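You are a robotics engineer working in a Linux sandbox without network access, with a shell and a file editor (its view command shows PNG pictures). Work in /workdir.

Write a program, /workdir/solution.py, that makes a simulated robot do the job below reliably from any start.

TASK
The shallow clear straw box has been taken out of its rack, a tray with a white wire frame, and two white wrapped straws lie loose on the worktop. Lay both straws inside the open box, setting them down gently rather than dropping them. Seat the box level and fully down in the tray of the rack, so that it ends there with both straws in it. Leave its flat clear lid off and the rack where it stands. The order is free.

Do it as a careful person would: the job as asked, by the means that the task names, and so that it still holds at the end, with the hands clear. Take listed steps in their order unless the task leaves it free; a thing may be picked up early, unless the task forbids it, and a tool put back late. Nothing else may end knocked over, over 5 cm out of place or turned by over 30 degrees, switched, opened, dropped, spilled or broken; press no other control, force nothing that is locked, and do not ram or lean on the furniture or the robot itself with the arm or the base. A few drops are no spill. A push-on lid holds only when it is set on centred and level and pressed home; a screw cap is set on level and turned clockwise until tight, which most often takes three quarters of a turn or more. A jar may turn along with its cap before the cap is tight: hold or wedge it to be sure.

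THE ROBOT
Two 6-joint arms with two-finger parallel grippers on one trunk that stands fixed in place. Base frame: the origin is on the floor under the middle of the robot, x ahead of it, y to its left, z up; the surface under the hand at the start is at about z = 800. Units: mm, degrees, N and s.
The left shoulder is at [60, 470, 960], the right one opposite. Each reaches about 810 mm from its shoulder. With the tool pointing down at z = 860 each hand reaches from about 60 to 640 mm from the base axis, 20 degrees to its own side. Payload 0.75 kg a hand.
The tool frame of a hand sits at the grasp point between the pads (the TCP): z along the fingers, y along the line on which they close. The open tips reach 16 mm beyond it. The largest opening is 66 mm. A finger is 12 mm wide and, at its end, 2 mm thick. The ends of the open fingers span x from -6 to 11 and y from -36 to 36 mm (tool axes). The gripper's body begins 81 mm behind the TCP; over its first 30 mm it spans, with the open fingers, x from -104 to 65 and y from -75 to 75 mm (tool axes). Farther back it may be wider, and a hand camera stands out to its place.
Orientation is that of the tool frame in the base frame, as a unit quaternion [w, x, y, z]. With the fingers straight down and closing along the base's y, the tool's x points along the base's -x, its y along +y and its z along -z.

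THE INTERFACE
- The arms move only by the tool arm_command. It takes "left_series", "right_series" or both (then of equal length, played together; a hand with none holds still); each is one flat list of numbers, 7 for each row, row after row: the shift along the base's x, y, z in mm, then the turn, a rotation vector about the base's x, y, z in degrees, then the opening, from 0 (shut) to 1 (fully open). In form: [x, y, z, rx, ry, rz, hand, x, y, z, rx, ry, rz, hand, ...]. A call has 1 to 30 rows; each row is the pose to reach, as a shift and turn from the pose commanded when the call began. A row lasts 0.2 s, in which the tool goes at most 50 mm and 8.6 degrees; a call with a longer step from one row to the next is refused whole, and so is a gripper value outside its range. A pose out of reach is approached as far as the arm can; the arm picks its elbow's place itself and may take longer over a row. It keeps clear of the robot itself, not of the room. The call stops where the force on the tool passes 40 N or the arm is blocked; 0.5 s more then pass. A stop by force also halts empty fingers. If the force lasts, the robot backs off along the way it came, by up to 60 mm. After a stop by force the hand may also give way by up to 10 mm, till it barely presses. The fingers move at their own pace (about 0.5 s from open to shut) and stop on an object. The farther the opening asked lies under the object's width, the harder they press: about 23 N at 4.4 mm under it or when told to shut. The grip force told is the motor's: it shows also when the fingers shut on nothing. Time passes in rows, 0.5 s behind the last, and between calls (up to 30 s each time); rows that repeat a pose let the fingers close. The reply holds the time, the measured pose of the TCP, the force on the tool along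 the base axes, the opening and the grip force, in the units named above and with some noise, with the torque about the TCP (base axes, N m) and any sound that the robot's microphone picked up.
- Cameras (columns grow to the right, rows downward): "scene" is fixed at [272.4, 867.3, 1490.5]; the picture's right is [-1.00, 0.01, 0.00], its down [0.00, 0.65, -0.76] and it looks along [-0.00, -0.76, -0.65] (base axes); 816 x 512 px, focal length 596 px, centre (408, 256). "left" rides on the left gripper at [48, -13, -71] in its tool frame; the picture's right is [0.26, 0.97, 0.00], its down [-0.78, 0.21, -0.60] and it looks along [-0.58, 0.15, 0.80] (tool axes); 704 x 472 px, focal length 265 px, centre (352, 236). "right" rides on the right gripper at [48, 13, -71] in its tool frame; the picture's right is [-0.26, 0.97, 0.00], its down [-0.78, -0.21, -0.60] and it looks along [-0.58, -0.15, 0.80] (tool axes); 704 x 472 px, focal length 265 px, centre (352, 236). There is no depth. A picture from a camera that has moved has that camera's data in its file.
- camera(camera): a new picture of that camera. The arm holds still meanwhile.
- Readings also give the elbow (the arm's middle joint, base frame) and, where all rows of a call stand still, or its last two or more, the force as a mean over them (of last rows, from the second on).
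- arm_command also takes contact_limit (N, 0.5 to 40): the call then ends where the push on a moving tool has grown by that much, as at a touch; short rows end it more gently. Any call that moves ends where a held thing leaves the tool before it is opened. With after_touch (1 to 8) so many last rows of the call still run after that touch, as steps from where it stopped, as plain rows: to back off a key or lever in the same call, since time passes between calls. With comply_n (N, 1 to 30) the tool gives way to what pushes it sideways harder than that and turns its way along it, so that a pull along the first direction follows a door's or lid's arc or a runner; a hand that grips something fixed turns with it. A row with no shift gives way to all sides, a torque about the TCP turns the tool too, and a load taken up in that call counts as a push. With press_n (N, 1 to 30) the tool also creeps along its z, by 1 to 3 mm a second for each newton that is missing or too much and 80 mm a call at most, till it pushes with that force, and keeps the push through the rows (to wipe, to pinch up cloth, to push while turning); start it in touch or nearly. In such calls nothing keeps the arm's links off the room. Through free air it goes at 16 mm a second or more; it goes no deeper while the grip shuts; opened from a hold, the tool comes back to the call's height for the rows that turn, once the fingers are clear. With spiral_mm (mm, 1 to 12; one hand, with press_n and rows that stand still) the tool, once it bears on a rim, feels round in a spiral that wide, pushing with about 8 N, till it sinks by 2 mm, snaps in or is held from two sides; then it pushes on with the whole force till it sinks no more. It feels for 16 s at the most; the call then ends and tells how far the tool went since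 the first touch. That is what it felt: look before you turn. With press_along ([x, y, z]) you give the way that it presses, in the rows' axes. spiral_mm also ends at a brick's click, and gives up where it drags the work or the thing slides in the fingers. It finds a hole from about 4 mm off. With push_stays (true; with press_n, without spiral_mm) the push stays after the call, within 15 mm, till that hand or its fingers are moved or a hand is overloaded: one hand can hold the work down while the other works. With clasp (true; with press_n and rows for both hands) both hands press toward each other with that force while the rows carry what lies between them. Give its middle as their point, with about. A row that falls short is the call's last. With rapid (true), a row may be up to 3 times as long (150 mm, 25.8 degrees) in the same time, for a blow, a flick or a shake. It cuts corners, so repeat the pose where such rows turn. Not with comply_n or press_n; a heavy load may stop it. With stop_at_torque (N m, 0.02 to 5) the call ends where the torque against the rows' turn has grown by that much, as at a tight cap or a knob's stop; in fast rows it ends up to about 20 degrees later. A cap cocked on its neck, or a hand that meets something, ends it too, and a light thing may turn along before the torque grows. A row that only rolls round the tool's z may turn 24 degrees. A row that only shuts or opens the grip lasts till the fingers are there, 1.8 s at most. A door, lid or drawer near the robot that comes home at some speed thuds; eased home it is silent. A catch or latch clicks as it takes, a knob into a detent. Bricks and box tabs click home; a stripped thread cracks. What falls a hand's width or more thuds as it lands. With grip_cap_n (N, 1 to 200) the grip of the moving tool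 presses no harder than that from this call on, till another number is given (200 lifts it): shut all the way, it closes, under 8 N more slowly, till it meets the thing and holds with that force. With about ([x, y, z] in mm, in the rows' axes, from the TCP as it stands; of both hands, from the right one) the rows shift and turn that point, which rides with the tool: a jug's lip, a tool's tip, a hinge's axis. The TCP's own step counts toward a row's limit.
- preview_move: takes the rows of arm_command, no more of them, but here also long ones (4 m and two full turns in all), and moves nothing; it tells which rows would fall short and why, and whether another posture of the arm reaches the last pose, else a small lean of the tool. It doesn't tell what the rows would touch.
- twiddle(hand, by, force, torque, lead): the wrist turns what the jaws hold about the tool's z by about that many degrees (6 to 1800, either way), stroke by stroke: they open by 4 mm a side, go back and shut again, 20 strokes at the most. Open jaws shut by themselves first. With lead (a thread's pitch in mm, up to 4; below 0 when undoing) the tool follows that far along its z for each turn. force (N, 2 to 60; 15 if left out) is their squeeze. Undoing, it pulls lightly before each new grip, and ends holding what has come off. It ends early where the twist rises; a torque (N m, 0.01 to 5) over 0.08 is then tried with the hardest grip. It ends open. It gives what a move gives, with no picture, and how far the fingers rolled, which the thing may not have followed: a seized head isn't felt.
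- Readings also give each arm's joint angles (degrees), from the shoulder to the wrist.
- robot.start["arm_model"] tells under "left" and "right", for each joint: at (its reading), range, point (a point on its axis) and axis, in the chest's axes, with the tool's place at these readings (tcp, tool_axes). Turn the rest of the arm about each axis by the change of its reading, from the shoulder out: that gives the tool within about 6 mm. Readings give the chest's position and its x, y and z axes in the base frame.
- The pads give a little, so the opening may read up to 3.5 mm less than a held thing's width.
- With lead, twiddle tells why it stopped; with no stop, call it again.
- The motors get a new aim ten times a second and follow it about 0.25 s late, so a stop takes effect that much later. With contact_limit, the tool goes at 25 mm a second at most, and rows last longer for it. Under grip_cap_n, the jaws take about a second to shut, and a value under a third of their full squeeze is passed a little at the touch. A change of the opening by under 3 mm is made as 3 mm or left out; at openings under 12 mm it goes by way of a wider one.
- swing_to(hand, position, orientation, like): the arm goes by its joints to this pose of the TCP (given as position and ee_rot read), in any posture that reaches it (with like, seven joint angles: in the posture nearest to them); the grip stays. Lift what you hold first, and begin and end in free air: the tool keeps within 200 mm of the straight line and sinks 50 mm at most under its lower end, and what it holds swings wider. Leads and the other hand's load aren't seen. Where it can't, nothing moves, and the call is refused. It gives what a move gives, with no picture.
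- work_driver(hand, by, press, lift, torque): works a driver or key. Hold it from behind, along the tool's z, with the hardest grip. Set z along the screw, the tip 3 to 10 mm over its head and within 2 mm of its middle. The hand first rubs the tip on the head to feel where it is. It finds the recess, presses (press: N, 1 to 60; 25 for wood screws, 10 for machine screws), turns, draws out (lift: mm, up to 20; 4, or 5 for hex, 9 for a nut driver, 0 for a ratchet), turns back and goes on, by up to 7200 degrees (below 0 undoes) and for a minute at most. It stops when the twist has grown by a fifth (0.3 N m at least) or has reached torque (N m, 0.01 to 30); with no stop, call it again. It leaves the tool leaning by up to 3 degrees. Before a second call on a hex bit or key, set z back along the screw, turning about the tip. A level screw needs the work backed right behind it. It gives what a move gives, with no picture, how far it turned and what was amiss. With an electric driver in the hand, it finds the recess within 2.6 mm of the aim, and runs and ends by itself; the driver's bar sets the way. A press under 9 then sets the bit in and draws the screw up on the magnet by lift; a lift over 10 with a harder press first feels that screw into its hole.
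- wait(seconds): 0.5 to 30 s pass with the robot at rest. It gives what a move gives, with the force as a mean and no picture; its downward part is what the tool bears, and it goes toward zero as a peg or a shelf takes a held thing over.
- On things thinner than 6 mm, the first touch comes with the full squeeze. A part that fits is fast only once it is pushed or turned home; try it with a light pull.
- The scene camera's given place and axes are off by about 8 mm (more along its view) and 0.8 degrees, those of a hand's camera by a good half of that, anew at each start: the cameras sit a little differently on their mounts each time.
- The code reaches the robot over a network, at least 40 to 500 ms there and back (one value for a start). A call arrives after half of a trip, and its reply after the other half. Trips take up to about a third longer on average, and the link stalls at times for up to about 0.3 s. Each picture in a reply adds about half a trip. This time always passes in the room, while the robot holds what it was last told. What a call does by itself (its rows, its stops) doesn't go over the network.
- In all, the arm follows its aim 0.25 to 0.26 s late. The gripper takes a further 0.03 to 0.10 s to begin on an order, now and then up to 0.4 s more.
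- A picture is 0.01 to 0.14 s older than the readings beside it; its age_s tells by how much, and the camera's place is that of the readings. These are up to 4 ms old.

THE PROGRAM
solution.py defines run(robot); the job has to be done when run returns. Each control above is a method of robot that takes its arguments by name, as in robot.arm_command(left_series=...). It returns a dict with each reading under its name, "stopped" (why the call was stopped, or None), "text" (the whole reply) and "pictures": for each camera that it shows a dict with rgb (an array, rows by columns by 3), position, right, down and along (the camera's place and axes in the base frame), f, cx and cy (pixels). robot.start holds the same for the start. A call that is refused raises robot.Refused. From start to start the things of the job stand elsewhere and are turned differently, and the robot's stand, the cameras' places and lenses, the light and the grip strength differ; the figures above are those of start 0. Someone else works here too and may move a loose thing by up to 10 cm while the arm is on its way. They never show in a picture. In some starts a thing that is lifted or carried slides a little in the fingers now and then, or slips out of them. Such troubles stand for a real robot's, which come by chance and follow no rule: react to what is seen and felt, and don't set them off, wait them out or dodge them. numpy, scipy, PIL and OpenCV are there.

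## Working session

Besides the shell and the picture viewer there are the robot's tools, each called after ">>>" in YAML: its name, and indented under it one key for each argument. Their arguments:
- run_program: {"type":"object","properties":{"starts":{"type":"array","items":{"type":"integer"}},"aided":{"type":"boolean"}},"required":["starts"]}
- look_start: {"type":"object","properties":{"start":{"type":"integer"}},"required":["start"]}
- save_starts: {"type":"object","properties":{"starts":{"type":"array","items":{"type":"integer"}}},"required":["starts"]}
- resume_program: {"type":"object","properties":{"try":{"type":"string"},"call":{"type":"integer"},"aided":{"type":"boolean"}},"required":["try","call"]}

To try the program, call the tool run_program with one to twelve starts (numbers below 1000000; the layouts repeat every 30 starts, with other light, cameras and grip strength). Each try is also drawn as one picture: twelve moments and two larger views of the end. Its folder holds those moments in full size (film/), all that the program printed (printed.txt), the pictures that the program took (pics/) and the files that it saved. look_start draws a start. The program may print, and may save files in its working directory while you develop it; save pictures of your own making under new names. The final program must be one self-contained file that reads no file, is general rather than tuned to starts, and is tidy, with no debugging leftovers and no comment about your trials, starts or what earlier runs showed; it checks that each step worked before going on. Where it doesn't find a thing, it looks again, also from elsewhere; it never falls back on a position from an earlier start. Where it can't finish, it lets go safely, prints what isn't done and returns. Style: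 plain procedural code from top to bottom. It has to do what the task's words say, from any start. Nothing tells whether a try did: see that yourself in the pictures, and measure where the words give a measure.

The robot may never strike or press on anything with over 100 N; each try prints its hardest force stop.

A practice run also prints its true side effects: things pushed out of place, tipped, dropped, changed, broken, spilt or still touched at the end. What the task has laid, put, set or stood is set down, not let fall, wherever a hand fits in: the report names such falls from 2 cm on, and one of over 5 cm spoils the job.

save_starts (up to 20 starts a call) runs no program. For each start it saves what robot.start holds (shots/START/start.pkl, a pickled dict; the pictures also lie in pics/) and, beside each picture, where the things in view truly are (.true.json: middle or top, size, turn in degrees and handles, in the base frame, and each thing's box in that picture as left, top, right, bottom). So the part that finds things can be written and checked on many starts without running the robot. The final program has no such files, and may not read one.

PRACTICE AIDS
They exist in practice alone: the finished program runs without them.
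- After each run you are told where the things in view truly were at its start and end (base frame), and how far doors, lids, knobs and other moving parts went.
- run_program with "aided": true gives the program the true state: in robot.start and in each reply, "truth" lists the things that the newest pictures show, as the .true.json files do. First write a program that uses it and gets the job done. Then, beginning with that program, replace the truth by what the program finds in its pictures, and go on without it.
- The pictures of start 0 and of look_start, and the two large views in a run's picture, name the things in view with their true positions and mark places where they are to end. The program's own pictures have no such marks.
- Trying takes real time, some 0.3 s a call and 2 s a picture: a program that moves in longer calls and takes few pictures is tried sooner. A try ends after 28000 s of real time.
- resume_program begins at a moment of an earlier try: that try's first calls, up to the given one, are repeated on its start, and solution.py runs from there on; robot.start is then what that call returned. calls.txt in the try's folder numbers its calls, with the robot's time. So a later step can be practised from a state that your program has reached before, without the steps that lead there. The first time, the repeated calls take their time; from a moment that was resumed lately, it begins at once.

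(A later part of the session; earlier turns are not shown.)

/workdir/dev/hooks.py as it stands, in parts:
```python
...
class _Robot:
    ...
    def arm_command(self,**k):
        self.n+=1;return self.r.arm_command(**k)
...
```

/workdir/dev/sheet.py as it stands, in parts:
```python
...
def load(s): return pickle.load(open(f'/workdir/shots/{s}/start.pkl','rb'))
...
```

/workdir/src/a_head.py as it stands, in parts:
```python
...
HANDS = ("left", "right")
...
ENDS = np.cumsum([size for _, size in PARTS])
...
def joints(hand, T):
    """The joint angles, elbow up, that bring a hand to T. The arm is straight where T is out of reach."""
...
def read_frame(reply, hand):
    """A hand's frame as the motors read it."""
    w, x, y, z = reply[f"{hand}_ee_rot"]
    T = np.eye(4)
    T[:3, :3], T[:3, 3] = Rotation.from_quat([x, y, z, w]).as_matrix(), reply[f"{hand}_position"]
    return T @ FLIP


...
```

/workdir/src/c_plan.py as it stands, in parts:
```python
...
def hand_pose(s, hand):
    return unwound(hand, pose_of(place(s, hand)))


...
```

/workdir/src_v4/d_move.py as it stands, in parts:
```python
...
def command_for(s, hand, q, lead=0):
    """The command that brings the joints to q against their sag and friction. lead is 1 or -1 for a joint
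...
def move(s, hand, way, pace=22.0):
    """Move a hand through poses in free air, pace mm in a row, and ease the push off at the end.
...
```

```bash
cd /workdir && ls runs | head -40 | tr '\n' ' '; for d in runs/0{13,14,15,16,17,18}_*; do echo "== $d"; head -c 900 $d/printed.txt; done; tail -30 solution.py
```

```text
002_start1 004_start7 005_start7 006_start12 006_start28 006_start3 006_start6 007_start12 007_start3 007_start7 008_start15 009_start15 010_start15 011_start15 012_start15 013_start15 014_start15 015_start15 016_start15 017_start15 018_start15 019_start15 020_start15 021_start15 022_start15 023_start15 024_start0 024_start19 024_start2 024_start22 024_start3 024_start7 025_start0 025_start3 026_start0 027_start0 028_start0 029_start0 030_start0 030_start19 == runs/013_start15
['stopped', 'text', 'every row is in reach', 'pictures']
== runs/014_start15
== runs/015_start15
== runs/016_start15
== runs/017_start15
== runs/018_start15
import numpy as np,time,pickle
def go(robot,ops,dz=0,**k): return robot.arm_command(left_series=[v for op in ops for v in [0,0,dz,0,0,0,op/66]],**k)
def run(robot):
    rng=np.random.default_rng(1);D=[]
    r=go(robot,[30,30])
    for i in range(110):
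        pre=rng.uniform(15,30);ask=rng.uniform(8,12);time.sleep(rng.random()*.1)
        p=go(robot,[pre]*2);time.sleep(rng.random()*.1)
        a=go(robot,[ask]);b=go(robot,[ask])
        D.append([r['left_opening'],pre,p['left_opening'],p['clock']-r['clock'],ask,a['left_opening'],a['left_grasp_force'],a['clock']-p['clock'],b['left_opening'],b['clock']-a['clock']]);r=b
    np.save('D.npy',np.array(D))
```

```bash
cd /workdir && for d in runs/0{08,09,10,11,12,14,15,16,17,18,19,20,21,22,23}_*; do echo "== $d $(ls $d | tr '\n' ' ' | cut -c1-100)"; head -c 500 $d/printed.txt; done 2>/dev/null | head -80; grep -l grip_cap dev/*.py runs/*/*.py 2>/dev/null
```

```text
== runs/008_start15 calls.txt film film.png looks.pkl pics printed.txt solution.py trace.txt 
Setback: the fingers closed beside the first straw
Setback: the first straw is not to be seen
Setback: there is no way to take the first straw where it belongs
Setback: there is no way to take the first straw where it belongs
Setback: there is no way to take the first straw where it belongs
Setback: there is no way to take the first straw where it belongs
Setback: there is no way to take the first straw where it belongs
Setback: there is no way to take the first straw where it belongs
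Setback: t== runs/009_start15 calls.txt film film.png printed.txt solution.py 
0 2 -> 7.5 18.7 54.3 None 
0 3 -> 8.3 5.0 58.6 None 
0 3 -> 7.5 18.4 63.2 None 
0 3 -> 8.2 4.7 67.5 None 
0 4 -> 8.2 5.4 71.8 None 
0 4 -> 8.2 5.4 76.2 None 
0 4 -> 8.2 6.0 80.5 None 
0 5 -> 8.2 6.2 84.8 None 
0 5 -> 8.2 5.4 89.6 None 
0 3 -> 7.0 3.7 93.9 None 
0 6 -> 7.0 3.9 98.2 None 
0 3 -> 7.0 3.2 102.6 None 
0 7 -> 6.5 8.3 107.1 None 
0 3 -> 7.0 4.3 111.6 None 
0 7 -> 6.0 18.1 116.0 None 
0 3 -> 7.0 3.8 120.5 None 
== runs/010_start15 calls.txt film film.png printed.txt solution.py 
[17, 17, 13, 13] 200 -> 12.9 0.1 then 12.9 0.0 52.7
[16, 16, 12, 12] 200 -> 12.1 0.1 then 12.1 0.0 57.0
[15.5, 15.5, 11.5, 11.5] 200 -> 11.2 0.6 then 11.2 1.0 61.5
[15, 15, 11, 11] 200 -> 11.6 0.9 then 11.6 0.2 70.5
[14.5, 14.5, 10.5, 10.5] 200 -> 10.9 0.6 then 11.1 1.2 75.4
[15.5, 15.5, 11.5, 11.5] 200 -> 12.1 0.1 then 12.1 0.0 79.8
[14, 14, 10, 10] 200 -> 10.7 0.8 then 10.0 2.4 84.6
[15.5, 15.5, 11.5, 11.5] 200 -> 11.1 0.1 then 11.1 0.0 88.9
[13.5, 13.5, 9.5, 9.5] 200 -> 9.0 13.5 then 10.0 2.3== runs/011_start15 calls.txt film film.png g00.png g01.png g02.png g03.png g04.png g05.png g06.png g07.png pics printed
18 10.5 10.9/2.8>10.9/3.1 13.4/0.2>10.9/0.3 10.9/0.7>10.9/0.2 10.9/0.6>10.9/0.1 10.9/0.1>10.9/0.0
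30 10.5 10.9/0.0>10.9/0.0 10.9/0.0>10.9/0.1 10.9/0.1>10.9/0.1 10.9/0.0>10.9/0.0 10.9/0.1>10.9/0.1
18 10 10.5/2.3>10.5/2.2 12.9/1.0>10.5/1.3 9.2/12.6>10.4/0.9 10.4/1.2>10.2/0.7 10.4/0.1>10.4/0.0
30 10 10.4/0.9>10.4/0.0 10.5/0.0>10.5/0.1 10.5/0.1>10.5/0.1 10.5/0.0>10.5/0.1 10.5/0.1>10.5/0.0
18 9.5 9.9/3.3>9.9/2.9 8.7/15.0>9.7/1.8 9.9/1.0>9.9/1.3 9.9/0.6>9.9/1.2 9.9/0.7>9.9/0.6
30 9.5 9.7/0.1>9.7/0.0 9== runs/012_start15 calls.txt film film.png pics printed.txt solution.py 
11 13.9:11.2/0.7>11.2/1.1 14.3:11.6/0.4>11.6/0.5 14.5:11.2/0.0>11.2/0.3 14.3:11.2/0.3>11.2/0.4 14.3:11.4/0.1>11.4/0.3 14.5:11.4/0.0>11.4/0.0 14.5:11.4/0.0>11.4/0.1 width 11.8
10.5 13.4:10.9/1.4>10.9/1.3 13.8:10.5/0.0>10.5/0.1 13.6:10.5/0.0>10.5/0.1 13.6:10.5/0.0>10.5/0.0 13.6:10.5/0.0>10.5/0.2 13.6:10.5/0.1>10.5/0.0 13.6:10.5/0.2>10.5/0.0 width 9.3
10 12.6:9.4/0.0>9.4/0.1 13.3:10.4/0.1>10.4/0.1 13.3:10.4/0.1>10.4/0.1 13.3:10.4/0.1>10.4/0.0 13.3:10.4/0.1>10.4/0.0 13.3:10.4/0.1>10.4/0.1 13.3:10.4/== runs/014_start15 calls.txt film film.png pics printed.txt solution.py trace.txt 
== runs/015_start15 calls.txt film film.png pics printed.txt solution.py trace.txt 
== runs/016_start15 calls.txt film film.png pics printed.txt solution.py trace.txt 
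== runs/017_start15 calls.txt film film.png pics printed.txt solution.py trace.txt 
== runs/018_start15 calls.txt film film.png printed.txt solution.py trace.txt 
== runs/019_start15 calls.txt film film.png printed.txt solution.py trace.txt 
== runs/020_start15 calls.txt film film.png pics printed.txt solution.py trace.txt 
== runs/021_start15 calls.txt film film.png printed.txt solution.py trace.txt 
== runs/022_start15 calls.txt film film.png looks.pkl pics printed.txt sent.pkl solution.py trace.txt 
Setback: the first straw is not between the fingers
Setback: the first straw is not between the fingers
Setback: the first straw is not between the fingers
Setback: the first straw is not between the fingers
Setback: the first straw is not between the fingers
Setback: the first straw is not between the fingers
Setback: the first straw is not between the fingers
Setback: the first straw is not between the fingers
Setback: the first straw is not between the fingers
Setback: the first straw is not == runs/023_start15 calls.txt film film.png looks.pkl pics printed.txt sent.pkl solution.py trace.txt 
Setback: the second straw is no longer where it was
Both straws lie in the box, and the box is seated.
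runs/008_start15/solution.py
runs/009_start15/solution.py
runs/010_start15/solution.py
runs/016_start15/solution.py
```

```bash
cd /workdir && grep -n -B12 -A14 grip_cap runs/016_start15/solution.py | tail -42; head -c 1500 runs/016_start15/trace.txt; echo; tail -25 runs/031_start19/solution.py; cat runs/031_start19/trace.txt runs/031_start19/printed.txt | head -30
```

```text
6-    for row in range(20,130,2):
7-        d=np.gradient(cv2.GaussianBlur(g[row:row+1],(0,0),1)[0]);o=[]
8-        for sg in (1,-1):
9-            k=330+(sg*d[330:450]).argmax();a,b,c=sg*d[k-1:k+2];o.append(k+.5*(a-c)/(a-2*b+c))
10-        W.append(o[1]-o[0])
11-    return np.median(W)
12-def run(robot):
13-    out=open('trace.txt','w')
14-    go(robot,[24,24]);w0=width(robot);W=11.5
15-    for cap in (2,3):
16-      for i in range(14):
17-        a=17+np.random.rand()*3
18:        r0=go(robot,[a,a],grip_cap_n=cap);p=r0['left_opening'];op=W-1.3-.6*np.random.rand()
19:        R=[go(robot,[op],grip_cap_n=cap),go(robot,[op]*3),go(robot,[op]*6)]
20-        go(robot,[22+np.random.rand()*3]*2);W=11.5*width(robot)/w0
21-        print('cap %d pre %.1f ask %.1f'%(cap,p,op),*['| %.1fs %.1f/%.1f'%(r['clock']-r0['clock'],r['left_opening'],r['left_grasp_force']) for r in R],'width %.2f'%W,file=out,flush=True)
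cap 2 pre 17.0 ask 10.1 | 1.1s 10.7/13.2 | 2.2s 10.4/0.0 | 3.9s 10.4/0.0 width 8.55
cap 2 pre 18.4 ask 6.7 | 1.6s 7.1/18.0 | 2.7s 7.1/19.0 | 4.5s 7.1/19.4 width 8.58
cap 2 pre 16.2 ask 7.0 | 1.0s 7.5/10.4 | 2.2s 7.5/10.5 | 3.9s 7.5/10.4 width 8.56
cap 2 pre 16.5 ask 6.9 | 1.1s 7.1/17.2 | 2.3s 7.1/17.1 | 4.1s 7.1/16.8 width 8.57
cap 2 pre 17.2 ask 7.2 | 1.2s 7.5/10.8 | 2.3s 7.5/9.9 | 4.1s 7.5/10.3 width 8.58
cap 2 pre 17.5 ask 7.1 | 1.3s 6.6/31.0 | 1.7s 5.4/27.0 | 3.5s 5.3/26.4 width 6.63
cap 2 pre 17.2 ask 4.8 | 1.4s 4.9/32.3 | 1.9s 4.1/32.6 | 3.7s 4.1/32.5 width 5.44
cap 2 pre 16.0 ask 3.6 | 1.9s 5.3/3.8 | 3.1s 5.3/4.4 | 4.8s 5.3/3.7 width 5.48
cap 2 pre 17.2 ask 3.6 | 1.3s 5.3/2.5 | 2.6s 5.3/2.3 | 4.4s 5.3/2.3 width 5.46
cap 2 pre 18.4 ask 3.6 | 2.0s 5.1/4.5 | 3.2s 5.1/5.0 | 4.9s 5.1/4.5 width 5.54
cap 2 pre 19.0 ask 3.7 | 1.3s 5.3/2.7 | 2.5s 5.3/3.5 | 4.3s 5.3/3.3 width 5.47
cap 2 pre 16.3 ask 3.6 | 1.4s 5.4/2.4 | 2.6s 5.4/2.2 | 4.3s 5.4/2.6 width 5.47
cap 2 pre 19.4 ask 3.7 | 1.5s 4.1/33.2 | 2.7s 4.1/32.9 | 4.5s 4.1/32.7 width 5.47
cap 2 pre 19.0 ask 3.7 | 2.3s 5.3/4.2 | 3.4s 5.3/4.2 | 5.2s 5.3/4.2 width 5.43
cap 3 pre 17.2 ask 3.6 | 1.4s 5.3/3.6 | 2.5s 5.3/3.2 | 4.3s 5.3/2.9 width 5.44
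cap 3 pre 20.2 ask 3.7 | 1.5s 5.4/2.7 | 2.7s 5.4/2.2 | 4.5s 5.4/2.5 width 5.46
cap 3 pre 18.4 ask 3.6 | 1.5s 4.6/4.7 | 2.7s 5.3/3.9 | 4.5s 5.3/3.8 width 5.51
cap 3 pre 18.7 ask 3.8 | 1.4s 4.2/18.6 | 2.6s 4.9/5.5 | 4.3s 4.9/5.6 width 5.43
cap 3 pre 20.1 ask 3.5 | 1.5s 5.3/3.5 | 2.7s 5.3/4.1
import numpy as np,time
def go(robot,ops,dz=0,**k): return robot.arm_command(left_series=[v for op in ops for v in [0,0,dz,0,0,0,op/66]],**k)
def run(robot):
    rng=np.random.default_rng(1)
    go(robot,[30,30],2.5)
    for ask in (9.6,9.6,9.3,9.0):
      o=[]
      for i in range(6):
        go(robot,[66,66]);r=go(robot,[rng.uniform(17,19)]*2);time.sleep(rng.random()*.1)
        a=go(robot,[ask]);b=go(robot,[ask]*3)
        o.append('%.1f: %.1f/%.1f@%.1f %.1f/%.1f@%.1f |'%(r['left_opening'],a['left_opening'],a['left_grasp_force'],a['clock']-r['clock'],b['left_opening'],b['left_grasp_force'],b['clock']-a['clock']))
      print(ask,*o)
9.6 18.3: 10.3/13.3@1.1 10.3/13.5@1.4 | 17.6: 10.7/5.3@1.1 10.7/5.3@1.4 | 18.1: 10.1/13.2@1.2 10.1/13.7@1.5 | 18.5: 10.7/5.9@1.2 10.7/5.8@1.5 | 18.3: 10.7/6.3@1.2 10.7/6.7@1.5 | 18.1: 10.1/13.9@1.5 10.1/13.3@1.4 |
9.6 17.8: 10.9/4.4@1.3 10.9/3.9@1.4 | 17.4: 10.7/6.0@1.3 10.7/5.6@1.4 | 17.2: 10.1/13.6@1.2 10.1/13.2@1.5 | 17.2: 10.5/6.9@1.3 10.5/6.7@1.4 | 18.7: 10.7/5.2@1.3 10.7/5.5@1.4 | 18.5: 10.7/6.6@1.1 10.7/6.0@1.4 |
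9.3 19.1: 10.5/7.9@1.3 10.5/7.3@1.4 | 18.7: 10.7/5.6@1.3 10.7/5.0@1.4 | 17.2: 10.5/7.3@1.3 10.5/7.5@1.5 | 18.3: 10.5/6.4@1.3 10.5/6.6@1.4 | 18.5: 10.7/6.8@1.4 10.7/5.7@1.4 | 18.7: 10.7/5.5@1.3 10.7/4.8@1.4 |
9.0 17.0: 10.5/7.4@1.3 10.5/7.7@1.4 | 17.4: 10.7/5.9@1.1 10.7/5.6@1.4 | 17.8: 10.1/14.2@1.1 10.1/14.5@1.4 | 17.8: 10.1/14.4@1.5 10.1/14.5@1.4 | 18.3: 10.5/6.8@1.2 10.5/5.8@1.5 | 17.6: 10.7/5.2@1.4 10.7/5.4@1.4 |cat: runs/031_start19/trace.txt: No such file or directory
```

```bash
cd /workdir && python - <<'EOF'
import numpy as np,glob
for f in sorted(glob.glob('runs/032_*/D.npy')):
    D=np.load(f);print(f,len(D),'phases',np.unique(np.round(D[:,2]%1,1)))
    k=(D[:,4]>8.2)&(D[:,4]<10.9);E=D[k];E=E[np.argsort(E[:,4])]
    print(' '.join('%.1f/%.2f>%.1f%s'%(e[2],e[4],e[5],'' if e[7]<1.75 else '*') for e in E[::2]))
EOF
```

```text
runs/032_start0/D.npy 110 phases [0.  0.2 0.4 0.6 0.8]
27.2/8.21>8.4 20.8/8.23>8.0 27.2/8.25>8.0 14.8/8.33>8.0 18.4/8.40>8.8 18.4/8.55>8.8 23.2/8.63>8.0 15.6/8.75>9.2 25.2/8.87>8.8 24.8/8.98>8.0 26.4/9.01>8.4 26.4/9.07>9.2 28.0/9.13>10.0 22.4/9.21>9.2 18.8/9.26>10.0 26.4/9.35>9.2 20.8/9.40>9.6 16.4/9.44>8.8 24.8/9.52>10.0 17.6/9.57>8.8 20.8/9.68>10.0 20.0/9.69>10.0 24.8/9.76>10.0 27.6/9.87>9.6 17.6/9.91>9.2 14.8/9.97>9.6 20.0/10.05>10.0 16.0/10.11>10.0 21.2/10.30>10.0 28.0/10.42>10.8 20.0/10.49>10.0 21.2/10.53>10.4 26.0/10.60>10.8 22.0/10.74>10.8 17.2/10.87>11.2
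runs/032_start19/D.npy 110 phases [0.  0.1 0.2 0.3 0.4 0.5 0.6 0.7 0.8 0.9]
27.1/8.21>8.2 20.6/8.23>7.3 27.1/8.25>8.0 15.3/8.33>8.8 19.1/8.40>8.4 17.8/8.55>7.6 23.1/8.63>8.4 15.3/8.75>8.6 25.2/8.87>8.6 25.0/8.98>8.0 26.7/9.01>9.2 27.5/9.07>9.0 27.9/9.13>10.1 23.1/9.21>10.1 18.9/9.26>10.1 26.7/9.35>9.4 20.6/9.40>9.0 16.4/9.44>8.6 24.4/9.52>8.6 17.8/9.57>9.7 21.0/9.68>10.1 19.9/9.69>10.1 25.2/9.76>10.3 27.3/9.87>10.3 18.1/9.91>10.1 15.5/9.97>9.2 19.1/10.05>10.3 16.0/10.11>10.1 21.4/10.30>10.5 27.3/10.42>10.3 21.0/10.49>10.1 21.0/10.53>10.1 26.5/10.60>10.5 21.4/10.74>10.5 16.8/10.87>10.7
runs/032_start3/D.npy 110 phases [0.  0.1 0.2 0.3 0.4 0.5 0.6 0.7 0.8 0.9]
27.6/8.21>9.1 19.9/8.23>8.4 26.9/8.25>8.0 15.0/8.33>8.4 19.2/8.40>8.4 18.5/8.55>9.1 23.4/8.63>8.8 15.0/8.75>8.0 25.5/8.87>8.8 24.8/8.98>8.0 26.9/9.01>8.0 26.6/9.07>9.1 28.0/9.13>10.1 22.4/9.21>8.8 18.9/9.26>10.1 26.6/9.35>9.4 20.6/9.40>9.4 17.1/9.44>10.1 24.5/9.52>9.1 17.8/9.57>9.8 21.0/9.68>10.1 19.9/9.69>10.1 24.8/9.76>9.8 27.3/9.87>10.5 18.2/9.91>10.1 15.0/9.97>10.1 19.6/10.05>9.4 16.1/10.11>10.1 21.7/10.30>9.4 28.0/10.42>10.1 20.6/10.49>10.5 21.3/10.53>10.1 26.2/10.60>10.1 21.3/10.74>11.2 17.1/10.87>10.8
runs/032_start7/D.npy 110 phases [0.  0.1 0.2 0.8 0.9]
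28.1/8.21>8.0 20.1/8.23>8.0 27.0/8.25>8.0 14.8/8.33>8.0 19.0/8.40>8.0 17.9/8.55>8.0 23.2/8.63>8.0 16.0/8.75>8.0 25.8/8.87>8.0 25.1/8.98>8.0 27.0/9.01>8.0 27.0/9.07>9.9 28.1/9.13>9.9 23.2/9.21>9.9 19.0/9.26>9.9 25.8/9.35>9.9 20.9/9.40>9.9 17.1/9.44>9.9 25.1/9.52>9.9 17.9/9.57>9.9 20.9/9.68>9.9 20.1/9.69>9.9 25.1/9.76>9.9 27.0/9.87>9.9 17.9/9.91>9.9 14.8/9.97>9.9 20.1/10.05>9.9 16.0/10.11>9.9 20.9/10.30>9.9 28.1/10.42>9.9 20.9/10.49>9.9 22.0/10.53>11.0 25.8/10.60>11.0 20.9/10.74>11.0 17.1/10.87>11.0
```

```bash
cd /workdir && python - <<'EOF'
import numpy as np,glob
for f in sorted(glob.glob('runs/032_*/D.npy')):
    D=np.load(f);pre,ask,got=D[:,2],D[:,4],D[:,5]
    u=lambda o:np.where(o>=10,o,(o+10)/2);o=lambda u:np.where(u>=10,u,2*u-10)
    pred=o(pre+np.round(u(ask)-pre));e=got-pred;m=np.abs((u(ask)-pre+.5)%1-.5)
    k=m<.3;print(f[5:16],'n',k.sum(),'err sd %.2f max %.2f'%(e[k].std(),np.abs(e[k]).max()),'long calls',(D[:,7]>1.8).sum(), 'pre-ask',np.round(np.percentile(D[:,2]-D[:,1],[0,100]),2))
EOF
for s in 0 2 3 7 19 22; do grep -h -E "touch" runs/030_start$s/trace.txt | sed -E 's/touch (.) \[[^]]*\]/\1/; s/ err.*//; s/ +/ /g' | sed "s/^/$s /" | cut -c1-170; done
```

```text
032_start0/ n 72 err sd 0.27 max 0.40 long calls 0 pre-ask [-0.7   0.61]
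032_start19 n 65 err sd 0.15 max 0.40 long calls 0 pre-ask [-0.59  0.56]
032_start3/ n 70 err sd 0.20 max 0.60 long calls 0 pre-ask [-0.6   0.52]
032_start7/ n 72 err sd 0.18 max 0.40 long calls 0 pre-ask [-0.54  0.61]
0 #26 l True z [9.4 8.1 6.3 5.6 3.9 2.7 2.4 0.9 0.8] Fz [ 5.9 5.9 6.9 6.3 5.9 6.5 6.7 10.5 2.3]
0 #47 l True z [ 7.9 6. 4.8 2.6 2.4 2. 0.3 -0.3 -1.1 -1.2 -1.3] Fz [ 5.7 5.8 6.5 4.5 4.5 6.3 4.3 5.8 5.5 10.8 -1.3]
0 #77 l True z [10.2 9.2 7.2 6. 4.5 2.4 2. 0.3 0.2 -0. ] Fz [ 4.7 4.9 2.9 4.6 6. 5.2 5.3 7.3 11.8 0.3]
0 #95 l True z [6. 4.3 3.6 3.2 1.7 1.4 1.4 1.4 1.2] Fz [ 4.1 5.8 2.9 3.5 4.9 5.8 5.6 7.4 -4.1]
0 #133 l True z [8. 7. 4.7 3.7 2.7 2. 1.9 1.9 1.8] Fz [ 5. 5.7 5. 6.8 5.8 6.7 9.2 12.2 -3.2]
0 #174 r True z [9.3 5.9 4.6 3. 1.6 1.5 1.1 0.6 0.4] Fz [ 3.6 3.4 4.5 5.1 5.9 5.7 5.2 7.1 -2.6]
2 #25 l True z [8. 6.4 4.9 4.2 2.3 2.1 1.4 0.6 0.6] Fz [ 7.1 6.3 5.7 5.7 5.6 5.5 6.1 10. -1.4]
2 #44 l True z [8.5 6.8 5. 3.6 2.5 1.8 1.6 1.6 1.7] Fz [ 1.1 3.1 3.1 5.3 5.5 5.1 5.4 9.8 -0.1]
2 #73 l True z [8.7 7.2 4.8 4.3 3.9 2.3 0.7 0.7 0.7] Fz [ 4.9 4.6 3.2 3.6 5.5 5.4 7.1 9. -1.2]
2 #93 l True z [ 8.9 5.7 4.3 3.4 2.3 1. 0.1 -0.3 -0.3 -0.3] Fz [ 4.5 5.1 4.2 5.2 4.9 5. 5.9 6. 8.8 -2.4]
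2 #145 r True z [8.7 7. 5.8 4.4 3.2 2.9 2.2 2. 0.8 0.6 0.6] Fz [ 6.8 6.4 6.1 5.6 5.9 7.1 7.7 7.8 8. 13.9 -3.4]
3 #27 l True z [9.8 7.9 7.4 5.8 4.8 3.5 2.6 1.6 0.5 0. 0.1] Fz [ 6.7 6. 5.5 6.3 5. 5.2 5.4 5.6 5.8 11. -2.5]
3 #48 l True z [8.7 6.8 6.1 4.7 3.5 1.1 0.9 0.7 0.8] Fz [ 5.9 5.9 5.5 5.8 5.6 5.8 7.2 10. -1.4]
3 #78 l True z [7.7 6.2 5.8 4.7 3.7 2.6 1.1 0.8 0.7 0.9] Fz [ 5.6 6.7 6.8 5.7 7.3 6.8 5.4 9. 13. -4.4]
3 #105 l True z [35.4 35.1 35.1 35.1 36.7] Fz [ -2.1 0. 1.7 2.6 -11.6]
3 #136 l True z [10. 8.4 8.1 7.1 5. 4.3 3.7 2.6 2.2 0.6 0.1 0.3] Fz [ 6.2 6.5 6.1 6.4 6.5 7. 7. 6.5 7.2 6.7 12. -6.1]
3 #161 l True z [8.7 3.8 3.8 3.5 3.1 3.1] Fz [ 5.7 1.3 5.2 3. 5.1 -3. ]
3 #202 l True z [8.4 7.5 6.2 3.6 3.3 2.6 1.2 0.9 0.8 1. ] Fz [ 4.5 5.5 5.9 2.6 4.3 5.9 5.5 7.7 13.9 0. ]
3 #249 r True z [ 7.6 6.2 5.6 3.3 3. 2. 1.1 0.8 -0. -0.3 -0.4 -0.6] Fz [ 3.9 5.8 5.5 5.6 5.5 5.3 5.6 7.3 6.9 8.4 11.7 -0.4]
7 #27 l True z [ 8.9 7.9 6.3 5.3 4.5 2.7 1.8 1.3 -0. -0.2 -0.1] Fz [ 6. 7.8 7.5 6.7 6.6 7.3 6.8 7.4 7. 15.1 -0.8]
7 #44 l True z [9. 7.6 5.4 5.2 4.7 4.4 4.3] Fz [ 4.8 5.1 4.8 4.5 5.5 4.9 -2.4]
7 #75 l True z [ 9.2 5.3 4.2 4. 3.2 1.7 1.5 0.4 -0.7 -0.9 -0.7] Fz [4.5 2.6 3.9 3.7 5.1 5.1 4.9 5.9 5.3 9.1 0.5]
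7 #99 l True z [11.6 9.3 8.6 6.6 3.5 2.5 1.4 1.2 1.1 1.1 1.3] Fz [ 4.9 3.6 4.6 4.7 4.9 2.7 2.6 5.2 6.9 8.3 -2.6]
19 #26 l True z [ 8.1 6.6 5.2 3.7 2.7 2.1 0.4 -0.3 -0.5 -0.5] Fz [ 6.5 6.2 5.8 6.4 5.2 6.3 5.4 5.5 12.2 1.6]
19 #45 l True z [6.5 4.7 3.8 2.1 1.7 1.1 0.8 0.6 1.4] Fz [ 3.1 3.8 3.4 3.2 4.2 5.5 5.2 8.4 -2.6]
19 #83 l True z [7.7 6.5 4.8 3.9 2.8 1.9 1.1 1.3] Fz [ 2. 1.7 5.4 5. 4.5 4.8 9. -1.1]
19 #110 l True z [ 7.3 6.4 6.3 5.7 3.9 1.4 0.5 -0.4 -1. -1.1 -1.1 3.2] Fz [ 0.6 2.8 4.5 5.5 4.3 5.3 4.6 6.3 7.3 8.8 8.5 -0.9]
19 #150 r True z [9. 7.1 6.7 5.2 3.6 3.2 2. 1.7 1.6 1.5] Fz [ 6.7 6.5 6.5 6.3 7.1 5.5 6.6 9.5 13.4 -1.3]
22 #28 l True z [9.6 8.4 6.6 4.7 4.4 2.3 1.1 1.1 1.1 1.1] Fz [ 5.6 5.5 5.3 6. 6.1 4.3 5.6 8.6 10.8 -0.8]
22 #51 l True z [7.6 7.2 3.7 3.6 2.8 2.4 1. 0.9 0.8 0.8] Fz [ 4.7 4.8 3.1 2.6 4.4 4.7 5.9 5.9 7.8 -0.6]
22 #87 l True z [7.4 7.4 7.1 6.2 5.3 5.1] Fz [-1.3 2.2 4.7 5. 5.6 -1. ]
22 #108 l True z [ 4.9 4.4 4.5 0.7 0.6 0.4 0.3 -0.4] Fz [ 1.2 2.2 3.5 2.1 4.8 4.6 6. -0.9]
22 #182 l True z [8.2 7.8 7.1 5.3 3.4 3.1 2.1 1.7 1.6 1.6] Fz [ 0.3 4.2 4.3 4.1 2.4 2.7 4.2 5.7 7.7 -3.1]
22 #228 r True z [7.2 6.3 4.9 3.7 3.4 3.3 2.2 2.1 2.2] Fz [ 6.4 5.7 6.5 5.6 7.3 7.4 9.3 13.6 -0.6]
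```

```bash
cd /workdir && cat > solution.py <<'EOF'
import numpy as np,time
def go(robot,ops,dz=0,**k): return robot.arm_command(left_series=[v for op in ops for v in [0,0,dz,0,0,0,op/66]],**k)
def run(robot):
    rng=np.random.default_rng();o=[]
    for i in range(36):
        go(robot,[19,19]);go(robot,[66,66],8);R=[]
        for op in (40,35,30): R.append(go(robot,[op]*2)['left_opening'])
        r=go(robot,[30]*3,-8);time.sleep(rng.random()*.1)
        ph=np.angle(np.sum(np.exp(2j*np.pi*np.array(R))))/(2*np.pi)
        stop=9.3+(ph-9.3)%1+.15;ask=min(stop,2*stop-10)
        a=go(robot,[ask]*2);b=go(robot,[ask]*2)
        o.append((stop-.15,b['left_opening'],a['left_grasp_force'],b['left_grasp_force'],a['clock']-r['clock'],i))
    go(robot,[19,19])
    print(' '.join('%.2f:%.1f/%.1f/%.1f%s'%(*x[:4],'' if x[4]<2.2 else '*%.1f#%d'%x[4:]) for x in sorted(o)))
EOF
sed -n 25,29p runs/030_start0/calls.txt | cut -c1-120
```

```text
25 50.9 s arm_command
26 51.8 s arm_command
27 53.1 s arm_command
28 54.9 s arm_command
29 57.2 s arm_command
```

>>> resume_program:
  try: "030_start0"
  call: 25

```text
start 0: the program ran to its end; ended at 419 s after 289 calls; force stops 0; side effects: none; picture: runs/033_start0/film.png
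truly, at the start (base frame, mm): wrapped straw middle [271.0, 240.0, 803.0], turned -58.0 degrees; clear straw box middle [450.0, 151.0, 820.0], turned -177.0 degrees; wrapped straw middle [439.0, 387.0, 803.0], turned -169.0 degrees; cup rack top [443.0, -75.0, 804.0], turned -100.0 degrees; cup rack middle [464.0, -79.0, 904.0], turned -100.0 degrees; bottle cap middle [616.0, 491.0, 917.0], turned -30.0 degrees; bottle cap middle [671.0, 449.0, 954.0], turned -20.0 degrees
truly, at the end (base frame, mm): wrapped straw middle [271.0, 239.0, 803.0], turned -58.0 degrees; clear straw box middle [450.0, 151.0, 820.0], turned -177.0 degrees; wrapped straw middle [439.0, 387.0, 803.0], turned -169.0 degrees; cup rack top [443.0, -75.0, 804.0], turned -100.0 degrees; straw box lid middle [330.0, -500.0, 802.0], turned -90.0 degrees; cup rack middle [464.0, -79.0, 904.0], turned -100.0 degrees; left sink cupboard door middle [239.0, 179.0, 435.0], turned to 0.0 degrees (shut 0.0, open 108.0); top left unit drawer middle [349.0, 605.0, 689.0], slid to 0.0 (shut 0.0, open 273.0); sesame oil bottle middle [616.0, 491.0, 870.0], turned -30.0 degrees; bottle cap middle [616.0, 491.0, 917.0], turned -30.0 degrees
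truly, parts that move: top left unit drawer slides from 0 (shut) to 273 (open) mm: 0 at the start, 0 to 0 on the way, 0 at the end; left sink cupboard door turns from 0 (shut) to 108 (open) degrees: 0 at the start, 0 to 0 on the way, 0 at the end
9.46:11.6/4.9/4.0 9.54:9.6/0.2/1.3 9.54:9.6/0.4/1.1 9.54:9.6/0.5/1.0 9.54:9.6/0.8/0.7 9.54:9.6/0.9/1.1 9.54:9.6/0.9/1.1 9.54:9.6/1.0/1.2 9.54:9.6/1.2/1.4 9.54:9.6/1.3/1.1 9.54:9.6/1.3/1.3 9.66:8.0/18.6/18.7 9.66:9.6/0.2/0.4 9.66:9.6/0.2/0.7 9.66:9.6/0.4/0.7 9.66:9.6/0.7/1.0 9.66:10.0/1.1/1.1 9.66:10.0/1.3/1.3 9.66:10.0/2.4/1.6 9.94:9.6/0.1/0.0 9.94:10.0/0.8/0.9 10.06:8.8/19.0/17.0 10.06:10.0/0.0/0.0 10.06:10.0/0.0/0.0 10.06:10.0/0.0/0.1 10.06:10.0/0.0/0.1 10.06:10.0/0.1/0.0 10.06:10.0/0.1/0.0 10.06:10.0/0.1/0.0 10.06:10.0/0.1/0.1 10.06:10.0/0.1/0.1 10.06:10.0/0.1/0.1 10.06:10.0/0.1/0.1 10.06:10.0/0.1/0.1 10.06:10.0/0.2/0.2 10.06:10.0/0.8/0.4
```

```bash
cd /workdir && cat > solution.py <<'EOF'
import numpy as np,time
def go(robot,ops,dz=0,**k): return robot.arm_command(left_series=[v for op in ops for v in [0,0,dz,0,0,0,op/66]],**k)
def run(robot):
    rng=np.random.default_rng();o=[];z0=robot.start['left_position'][2]
    for i in range(30):
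        go(robot,[19,19]);go(robot,[66,66]);R=[]
        for op in (40,35,30): R.append(go(robot,[op]*2)['left_opening'])
        r=go(robot,[30]);time.sleep(rng.random()*.1)
        ph=np.angle(np.sum(np.exp(2j*np.pi*np.array(R))))/(2*np.pi)
        stop=9.3+(ph-9.3)%1+.15;ask=min(stop,2*stop-10)
        a=go(robot,[ask]*2);b=go(robot,[ask]*2)
        o.append((stop-.15,b['left_opening'],a['left_grasp_force'],b['left_grasp_force'],a['clock']-r['clock'],i))
    go(robot,[19,19])
    print('dz %.1f'%(b['left_position'][2]-z0),' '.join('%.2f:%.1f/%.1f/%.1f%s'%(*x[:4],'' if x[4]<2.2 else '*%.1f#%d'%x[4:]) for x in o))
EOF
```

```text
(no output)
```

>>> resume_program:
  try: "030_start0"
  call: 25

```text
start 0: the program ran to its end; ended at 361 s after 241 calls; force stops 0; side effects: none; picture: runs/034_start0/film.png
truly, at the start (base frame, mm): wrapped straw middle [271.0, 240.0, 803.0], turned -58.0 degrees; clear straw box middle [450.0, 151.0, 820.0], turned -177.0 degrees; wrapped straw middle [439.0, 387.0, 803.0], turned -169.0 degrees; cup rack top [443.0, -75.0, 804.0], turned -100.0 degrees; cup rack middle [464.0, -79.0, 904.0], turned -100.0 degrees; bottle cap middle [616.0, 491.0, 917.0], turned -30.0 degrees; bottle cap middle [671.0, 449.0, 954.0], turned -20.0 degrees
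truly, at the end (base frame, mm): wrapped straw middle [272.0, 241.0, 803.0], turned -58.0 degrees; clear straw box middle [450.0, 151.0, 820.0], turned -177.0 degrees; wrapped straw middle [439.0, 387.0, 803.0], turned -169.0 degrees; cup rack top [443.0, -75.0, 804.0], turned -100.0 degrees; straw box lid middle [330.0, -500.0, 802.0], turned -90.0 degrees; cup rack middle [464.0, -79.0, 904.0], turned -100.0 degrees; left sink cupboard door middle [239.0, 179.0, 435.0], turned to 0.0 degrees (shut 0.0, open 108.0); sesame oil bottle middle [616.0, 491.0, 870.0], turned -30.0 degrees; bottle cap middle [616.0, 491.0, 917.0], turned -30.0 degrees
truly, parts that move: left sink cupboard door turns from 0 (shut) to 108 (open) degrees: 0 at the start, 0 to 0 on the way, 0 at the end
dz 0.1 9.40:12.0/6.1/5.5 10.10:12.4/5.0/5.1 9.94:11.6/4.5/4.6 9.30:10.4/10.8/10.2 9.80:10.8/5.1/8.7 9.40:10.4/10.2/10.0 9.46:10.4/10.3/9.7 9.74:10.8/9.1/8.5 9.60:12.0/5.1/4.6 9.94:8.8/19.9/17.4 10.06:10.0/0.4/0.0 9.66:10.0/0.9/1.0*5.9#11 9.66:10.0/1.5/1.4 9.66:10.0/0.9/1.8 9.66:10.0/1.1/1.1 9.54:10.0/1.4/1.6 9.54:10.0/1.8/1.8 9.66:10.0/1.1/0.8*6.0#17 10.06:10.0/0.1/1.0 10.06:10.0/0.5/0.1 10.06:10.0/0.3/0.4 9.66:10.0/1.4/1.0 9.66:10.0/1.5/1.2 9.66:10.0/1.6/1.3 9.46:7.6/20.7/20.8 9.54:9.2/0.1/0.0 9.66:9.6/0.0/0.1 10.06:10.0/0.0/0.0 9.54:9.2/0.0/0.1 9.94:10.0/0.1/0.1
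```

```bash
cd /workdir && cat > solution.py <<'EOF'
import numpy as np,time
def go(robot,ops,dz=0,**k): return robot.arm_command(left_series=[v for op in ops for v in [0,0,dz,0,0,0,op/66]],**k)
def run(robot):
    rng=np.random.default_rng();o=[];z0=robot.start['left_position'][2]
    for i in range(12):
        r=go(robot,[30],1)
        if r['left_position'][2]>z0+1.0: break
    print('lift',i+1,r['left_position'][2]-z0)
    for i in range(40):
        go(robot,[19,19]);go(robot,[66,66]);R=[]
        for op in (40,35,30): R.append(go(robot,[op]*2)['left_opening'])
        r=go(robot,[30]);time.sleep(rng.random()*.1)
        ph=np.angle(np.sum(np.exp(2j*np.pi*np.array(R))))/(2*np.pi)
        stop=9.3+(ph-9.3)%1+.15;ask=min(stop,2*stop-10)
        a=go(robot,[ask]*2);b=go(robot,[ask]*2)
        o.append((stop-.15,b['left_opening'],a['left_grasp_force'],b['left_grasp_force'],a['clock']-r['clock'],i))
        if b['left_grasp_force']>14: print(R,r['left_opening']);break
    go(robot,[19,19])
    print('dz %.1f'%(b['left_position'][2]-z0),' '.join('%.2f:%.1f/%.1f/%.1f%s'%(*x[:4],'' if x[4]<2.2 else '*%.1f#%d'%x[4:]) for x in o))
EOF
```

```text
(no output)
```

>>> resume_program:
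  try: "030_start0"
  call: 25

```text
start 0: the program ran to its end; ended at 74 s after 21 calls; force stops 0; side effects: none; picture: runs/035_start0/film.png
truly, at the start (base frame, mm): wrapped straw middle [271.0, 240.0, 803.0], turned -58.0 degrees; clear straw box middle [450.0, 151.0, 820.0], turned -177.0 degrees; wrapped straw middle [439.0, 387.0, 803.0], turned -169.0 degrees; cup rack top [443.0, -75.0, 804.0], turned -100.0 degrees; cup rack middle [464.0, -79.0, 904.0], turned -100.0 degrees; bottle cap middle [616.0, 491.0, 917.0], turned -30.0 degrees; bottle cap middle [671.0, 449.0, 954.0], turned -20.0 degrees
truly, at the end (base frame, mm): wrapped straw middle [267.0, 245.0, 803.0], turned -58.0 degrees; clear straw box middle [450.0, 151.0, 820.0], turned -177.0 degrees; wrapped straw middle [439.0, 387.0, 803.0], turned -169.0 degrees; cup rack top [443.0, -75.0, 804.0], turned -100.0 degrees; straw box lid middle [330.0, -500.0, 802.0], turned -90.0 degrees; cup rack middle [464.0, -79.0, 904.0], turned -100.0 degrees; left sink cupboard door middle [239.0, 179.0, 435.0], turned to 0.0 degrees (shut 0.0, open 108.0); sesame oil bottle middle [616.0, 491.0, 870.0], turned -30.0 degrees; bottle cap middle [616.0, 491.0, 917.0], turned -30.0 degrees
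truly, parts that move: left sink cupboard door turns from 0 (shut) to 108 (open) degrees: 0 at the start, 0 to 0 on the way, 0 at the end
lift 12 1.2000000000000455
[40.0, 35.2, 30.0] 30.0
dz 2.2 10.06:8.8/17.7/17.0
```

```bash
cd /workdir && cat > solution.py <<'EOF'
import numpy as np,time
def go(robot,ops,dz=0,**k): return robot.arm_command(left_series=[v for op in ops for v in [0,0,dz,0,0,0,op/66]],**k)
def run(robot):
    rng=np.random.default_rng();o=[]
    for cap in (3,3,3,3,3,3,3,3,5,5,5,5,5,5,1,1,1,1):
        r=go(robot,[24,24],grip_cap_n=cap);time.sleep(rng.random()*.1)
        a=go(robot,[0],grip_cap_n=cap);b=go(robot,[0]*3);c=go(robot,[0]*3)
        o.append('%d:'%cap+'>'.join('%.1f/%.1f'%(x['left_opening'],x['left_grasp_force']) for x in (a,b,c))+'@%.1f'%(a['clock']-r['clock']))
    go(robot,[24,24])
    print(*o)
EOF
```

```text
(no output)
```

>>> resume_program:
  try: "030_start0"
  call: 25

```text
start 0: the program ran to its end; ended at 223 s after 73 calls; force stops 0; side effects: none; picture: runs/036_start0/film.png
truly, at the start (base frame, mm): wrapped straw middle [271.0, 240.0, 803.0], turned -58.0 degrees; clear straw box middle [450.0, 151.0, 820.0], turned -177.0 degrees; wrapped straw middle [439.0, 387.0, 803.0], turned -169.0 degrees; cup rack top [443.0, -75.0, 804.0], turned -100.0 degrees; cup rack middle [464.0, -79.0, 904.0], turned -100.0 degrees; bottle cap middle [616.0, 491.0, 917.0], turned -30.0 degrees; bottle cap middle [671.0, 449.0, 954.0], turned -20.0 degrees
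truly, at the end (base frame, mm): wrapped straw middle [271.0, 240.0, 803.0], turned -58.0 degrees; clear straw box middle [450.0, 151.0, 820.0], turned -177.0 degrees; wrapped straw middle [439.0, 387.0, 803.0], turned -169.0 degrees; cup rack top [443.0, -75.0, 804.0], turned -100.0 degrees; straw box lid middle [330.0, -500.0, 802.0], turned -90.0 degrees; cup rack middle [464.0, -79.0, 904.0], turned -100.0 degrees; left sink cupboard door middle [239.0, 179.0, 435.0], turned to 0.0 degrees (shut 0.0, open 108.0); sesame oil bottle middle [616.0, 491.0, 870.0], turned -30.0 degrees; bottle cap middle [616.0, 491.0, 917.0], turned -30.0 degrees
truly, parts that move: left sink cupboard door turns from 0 (shut) to 108 (open) degrees: 0 at the start, 0 to 0 on the way, 0 at the end
3:22.4/3.4>22.4/3.7>22.4/3.5@5.8 3:22.4/3.4>22.4/3.3>22.4/3.1@5.8 3:22.4/3.2>22.4/2.9>22.4/3.6@5.8 3:22.4/2.8>22.4/3.2>22.4/3.3@5.8 3:22.4/3.1>22.4/2.8>22.4/3.2@5.7 3:22.4/3.4>22.4/3.5>22.4/3.8@5.9 3:22.4/3.5>22.4/3.2>22.4/3.1@5.7 3:22.4/3.0>22.4/2.7>22.4/3.4@5.8 5:22.4/3.3>22.4/3.0>22.4/3.3@5.8 5:22.4/2.8>22.4/2.8>22.0/3.1@5.9 5:22.0/2.8>22.0/3.0>22.0/3.1@5.7 5:22.0/3.1>22.0/2.9>22.0/3.3@5.7 5:22.0/3.7>22.0/3.1>22.0/3.0@5.8 5:16.8/4.5>16.8/3.8>16.8/3.9@6.3 1:21.2/1.2>21.2/1.2>21.2/1.1@5.7 1:21.6/1.5>21.6/1.8>21.6/1.6@5.8 1:21.6/2.2>21.6/1.7>21.6/2.2@5.9 1:22.0/1.6>22.0/1.6>22.0/1.7@5.7
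```

>>> resume_program:
  try: "030_start19"
  call: 25

```text
start 19: the program ran to its end; ended at 170 s after 73 calls; force stops 0; side effects: none; picture: runs/037_start19/film.png
truly, at the start (base frame, mm): wrapped straw middle [449.0, 152.0, 803.0], turned -69.0 degrees; clear straw box middle [324.0, 7.0, 820.0], turned 87.0 degrees; wrapped straw middle [336.0, 337.0, 803.0], turned 160.0 degrees; cup rack top [310.0, -218.0, 804.0], turned 153.0 degrees; cup rack middle [300.0, -238.0, 904.0], turned 153.0 degrees; bottle cap middle [616.0, 441.0, 917.0], turned -30.0 degrees; bottle cap middle [671.0, 399.0, 954.0], turned -20.0 degrees
truly, at the end (base frame, mm): wrapped straw middle [449.0, 152.0, 803.0], turned -69.0 degrees; clear straw box middle [324.0, 7.0, 820.0], turned 87.0 degrees; wrapped straw middle [339.0, 334.0, 803.0], turned 160.0 degrees; cup rack top [310.0, -218.0, 804.0], turned 153.0 degrees; sesame oil bottle middle [616.0, 441.0, 870.0], turned -30.0 degrees; bottle cap middle [616.0, 441.0, 917.0], turned -30.0 degrees; cup rack middle [300.0, -238.0, 904.0], turned 153.0 degrees; glove box middle [450.0, 650.0, 821.0], turned -90.0 degrees; vinegar bottle middle [671.0, 399.0, 880.0], turned -20.0 degrees; straw box lid middle [330.0, -550.0, 802.0], turned -90.0 degrees; chilli oil bottle middle [663.0, 456.0, 877.0], turned -50.0 degrees; pepper jar middle [638.0, 528.0, 863.0], turned -90.0 degrees; bottle cap middle [663.0, 456.0, 930.0], turned -50.0 degrees; jar lid middle [638.0, 528.0, 902.0], turned -90.0 degrees; bottle cap middle [671.0, 399.0, 954.0], turned -20.0 degrees; turntable tray middle [691.0, 478.0, 820.0], turned to -0.0 degrees (shut 0.0, open 360.0)
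truly, parts that move: turntable tray turns from 0 (shut) to 360 (open) degrees: -0 at the start, -0 to -0 on the way, -0 at the end
3:9.4/17.5>9.4/17.5>9.4/17.2@3.2 3:10.3/4.9>10.3/4.4>10.3/4.6@2.0 3:9.9/11.1>9.9/10.3>9.9/10.6@2.0 3:9.7/12.6>9.7/12.9>9.7/12.2@2.1 3:9.7/12.4>9.7/12.8>9.7/13.4@2.0 3:9.7/12.9>9.7/12.4>9.7/13.0@1.9 3:9.7/13.3>9.7/13.0>9.7/12.8@2.2 3:9.7/12.9>9.7/12.7>9.7/12.9@2.0 5:9.7/13.1>9.7/12.8>9.7/12.5@2.1 5:9.7/12.5>9.7/13.5>9.7/12.8@2.1 5:9.7/12.5>9.7/13.6>9.7/12.7@2.1 5:9.7/13.2>9.7/12.7>9.7/12.9@2.0 5:9.7/13.2>9.7/12.7>9.7/13.5@2.1 5:9.7/12.9>9.7/12.6>9.7/12.9@2.2 1:10.9/1.2>10.9/1.3>10.9/1.4@1.9 1:9.7/12.5>9.7/12.3>9.7/12.9@2.1 1:10.9/0.6>10.9/0.5>10.9/0.8@1.9 1:9.7/12.3>9.7/12.2>9.7/12.5@2.0
```

```bash
cd /workdir && cat > dev/pinchtest.py <<'EOF'

import time
def go(robot,ops,wig=0,**k): return robot.arm_command(left_series=[v for i,op in enumerate(ops) for v in [0,0,wig*((len(ops)-1-i)%2),0,0,0,op/66]],**k)
def prepare(robot,lift=1.5):
    st=robot.start
    s=SimpleNamespace(robot=robot,reply=st,x=np.zeros(ENDS[-1]),P=np.eye(ENDS[-1]),held={},q={},command={},trim={},opening={})
    for h in HANDS: s.q[h]=joints(h,read_frame(st,h));s.trim[h]=np.zeros((2,6));s.opening[h]=30;s.command[h]=command_for(s,h,s.q[h])
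    p0=hand_pose(s,'left')
    for i in range(5):
        move(s,'left',[p0+[0,0,lift+.5*i,0,0,0]],pace=10)
        if hand_pose(s,'left')[2]>p0[2]+lift-.7: break
    print('lifted',i,np.round(hand_pose(s,'left')-p0,1));return s
def gauge(robot):
    R=[go(robot,[op]*2)['left_opening'] for op in (30,25,20)]
    return np.angle(np.sum(np.exp(2j*np.pi*np.array(R))))/(2*np.pi),R
def O(u): return min(u,2*u-10)
EOF
cat src/a_head.py src/b_vision.py src/c_plan.py src/d_move.py dev/pinchtest.py > solution.py; cat >> solution.py <<'EOF'
def run(robot):
    rng=np.random.default_rng();prepare(robot);D=[]
    for i in range(210):
        mode=i%3;ph,R=gauge(robot);t0=go(robot,[20])['clock'] if 0 else None
        g=9.5+(ph-9.5)%1+(rng.random()<.25);g-=g>10.9;d=rng.uniform(-.4,.4);ask=O(g+d);time.sleep(rng.random()*.1)
        t=time.time()
        if mode==0: a=go(robot,[ask]*2)
        elif mode==1: a=go(robot,[ask,11.0,11.0])
        else: a=go(robot,[ask,ask,11.0,11.0,11.0],wig=.6)
        b=go(robot,[ask if mode==0 else 11.0]*2)
        D.append([mode,g,d,a['left_opening'],a['left_grasp_force'],b['left_opening'],b['left_grasp_force'],b['clock']-a['clock'],a['clock'],b['clock'],*R])
    np.save('D.npy',np.array(D))
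EOF
cat > dev/pd.py <<'EOF'
import numpy as np,sys,glob
D=np.load(glob.glob('/workdir/runs/%03d_*/D.npy'%int(sys.argv[1]))[0])
dur=np.r_[np.nan,D[1:,8]-D[:-1,9]]
for m in np.unique(D[:,0]):
    k=np.flatnonzero(D[:,0]==m);base=np.nanmedian(dur[k]);print('mode',m,'n',len(k),'spikes',(D[k][:,[4,6]].max(1)>10.5).sum(),'weak',(D[k,6]<1.6).sum(),'long',(dur[k]>base+.9).sum(),'dur %.1f'%base)
    if '-v' in sys.argv:
        k=k[np.argsort(D[k,1])]
        print(' '.join('%.1f%+.1f:%s%s'%(D[i,1],D[i,2],'%.0f'%D[i,6] if abs(D[i,6]-D[i,4])<1.5 else '%.0f>%.0f'%(D[i,4],D[i,6]),'*'*int(dur[i]>base+.9)) for i in k))
EOF
```

```text
(no output)
```

>>> resume_program:
  try: "030_start19"
  call: 25

```text
start 19: the program ran to its end; ended at 1583 s after 1053 calls; force stops 0; side effects: none; picture: runs/038_start19/film.png
truly, at the start (base frame, mm): wrapped straw middle [449.0, 152.0, 803.0], turned -69.0 degrees; clear straw box middle [324.0, 7.0, 820.0], turned 87.0 degrees; wrapped straw middle [336.0, 337.0, 803.0], turned 160.0 degrees; cup rack top [310.0, -218.0, 804.0], turned 153.0 degrees; cup rack middle [300.0, -238.0, 904.0], turned 153.0 degrees; bottle cap middle [616.0, 441.0, 917.0], turned -30.0 degrees; bottle cap middle [671.0, 399.0, 954.0], turned -20.0 degrees
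truly, at the end (base frame, mm): wrapped straw middle [449.0, 152.0, 803.0], turned -69.0 degrees; clear straw box middle [324.0, 7.0, 820.0], turned 87.0 degrees; wrapped straw middle [336.0, 338.0, 803.0], turned 161.0 degrees; cup rack top [310.0, -218.0, 804.0], turned 153.0 degrees; sesame oil bottle middle [616.0, 441.0, 870.0], turned -30.0 degrees; bottle cap middle [616.0, 441.0, 917.0], turned -30.0 degrees; cup rack middle [300.0, -238.0, 904.0], turned 153.0 degrees; glove box middle [450.0, 650.0, 821.0], turned -90.0 degrees; vinegar bottle middle [671.0, 399.0, 880.0], turned -20.0 degrees; straw box lid middle [330.0, -550.0, 802.0], turned -90.0 degrees; chilli oil bottle middle [663.0, 456.0, 877.0], turned -50.0 degrees; pepper jar middle [638.0, 528.0, 863.0], turned -90.0 degrees; bottle cap middle [663.0, 456.0, 930.0], turned -50.0 degrees; jar lid middle [638.0, 528.0, 902.0], turned -90.0 degrees; bottle cap middle [671.0, 399.0, 954.0], turned -20.0 degrees; turntable tray middle [691.0, 478.0, 820.0], turned to -0.0 degrees (shut 0.0, open 360.0)
truly, parts that move: turntable tray turns from 0 (shut) to 360 (open) degrees: -0 at the start, -0 to -0 on the way, -0 at the end
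lifted 2 [-0.7 -0.6  1.2 -0.   0.  -0.4]
```

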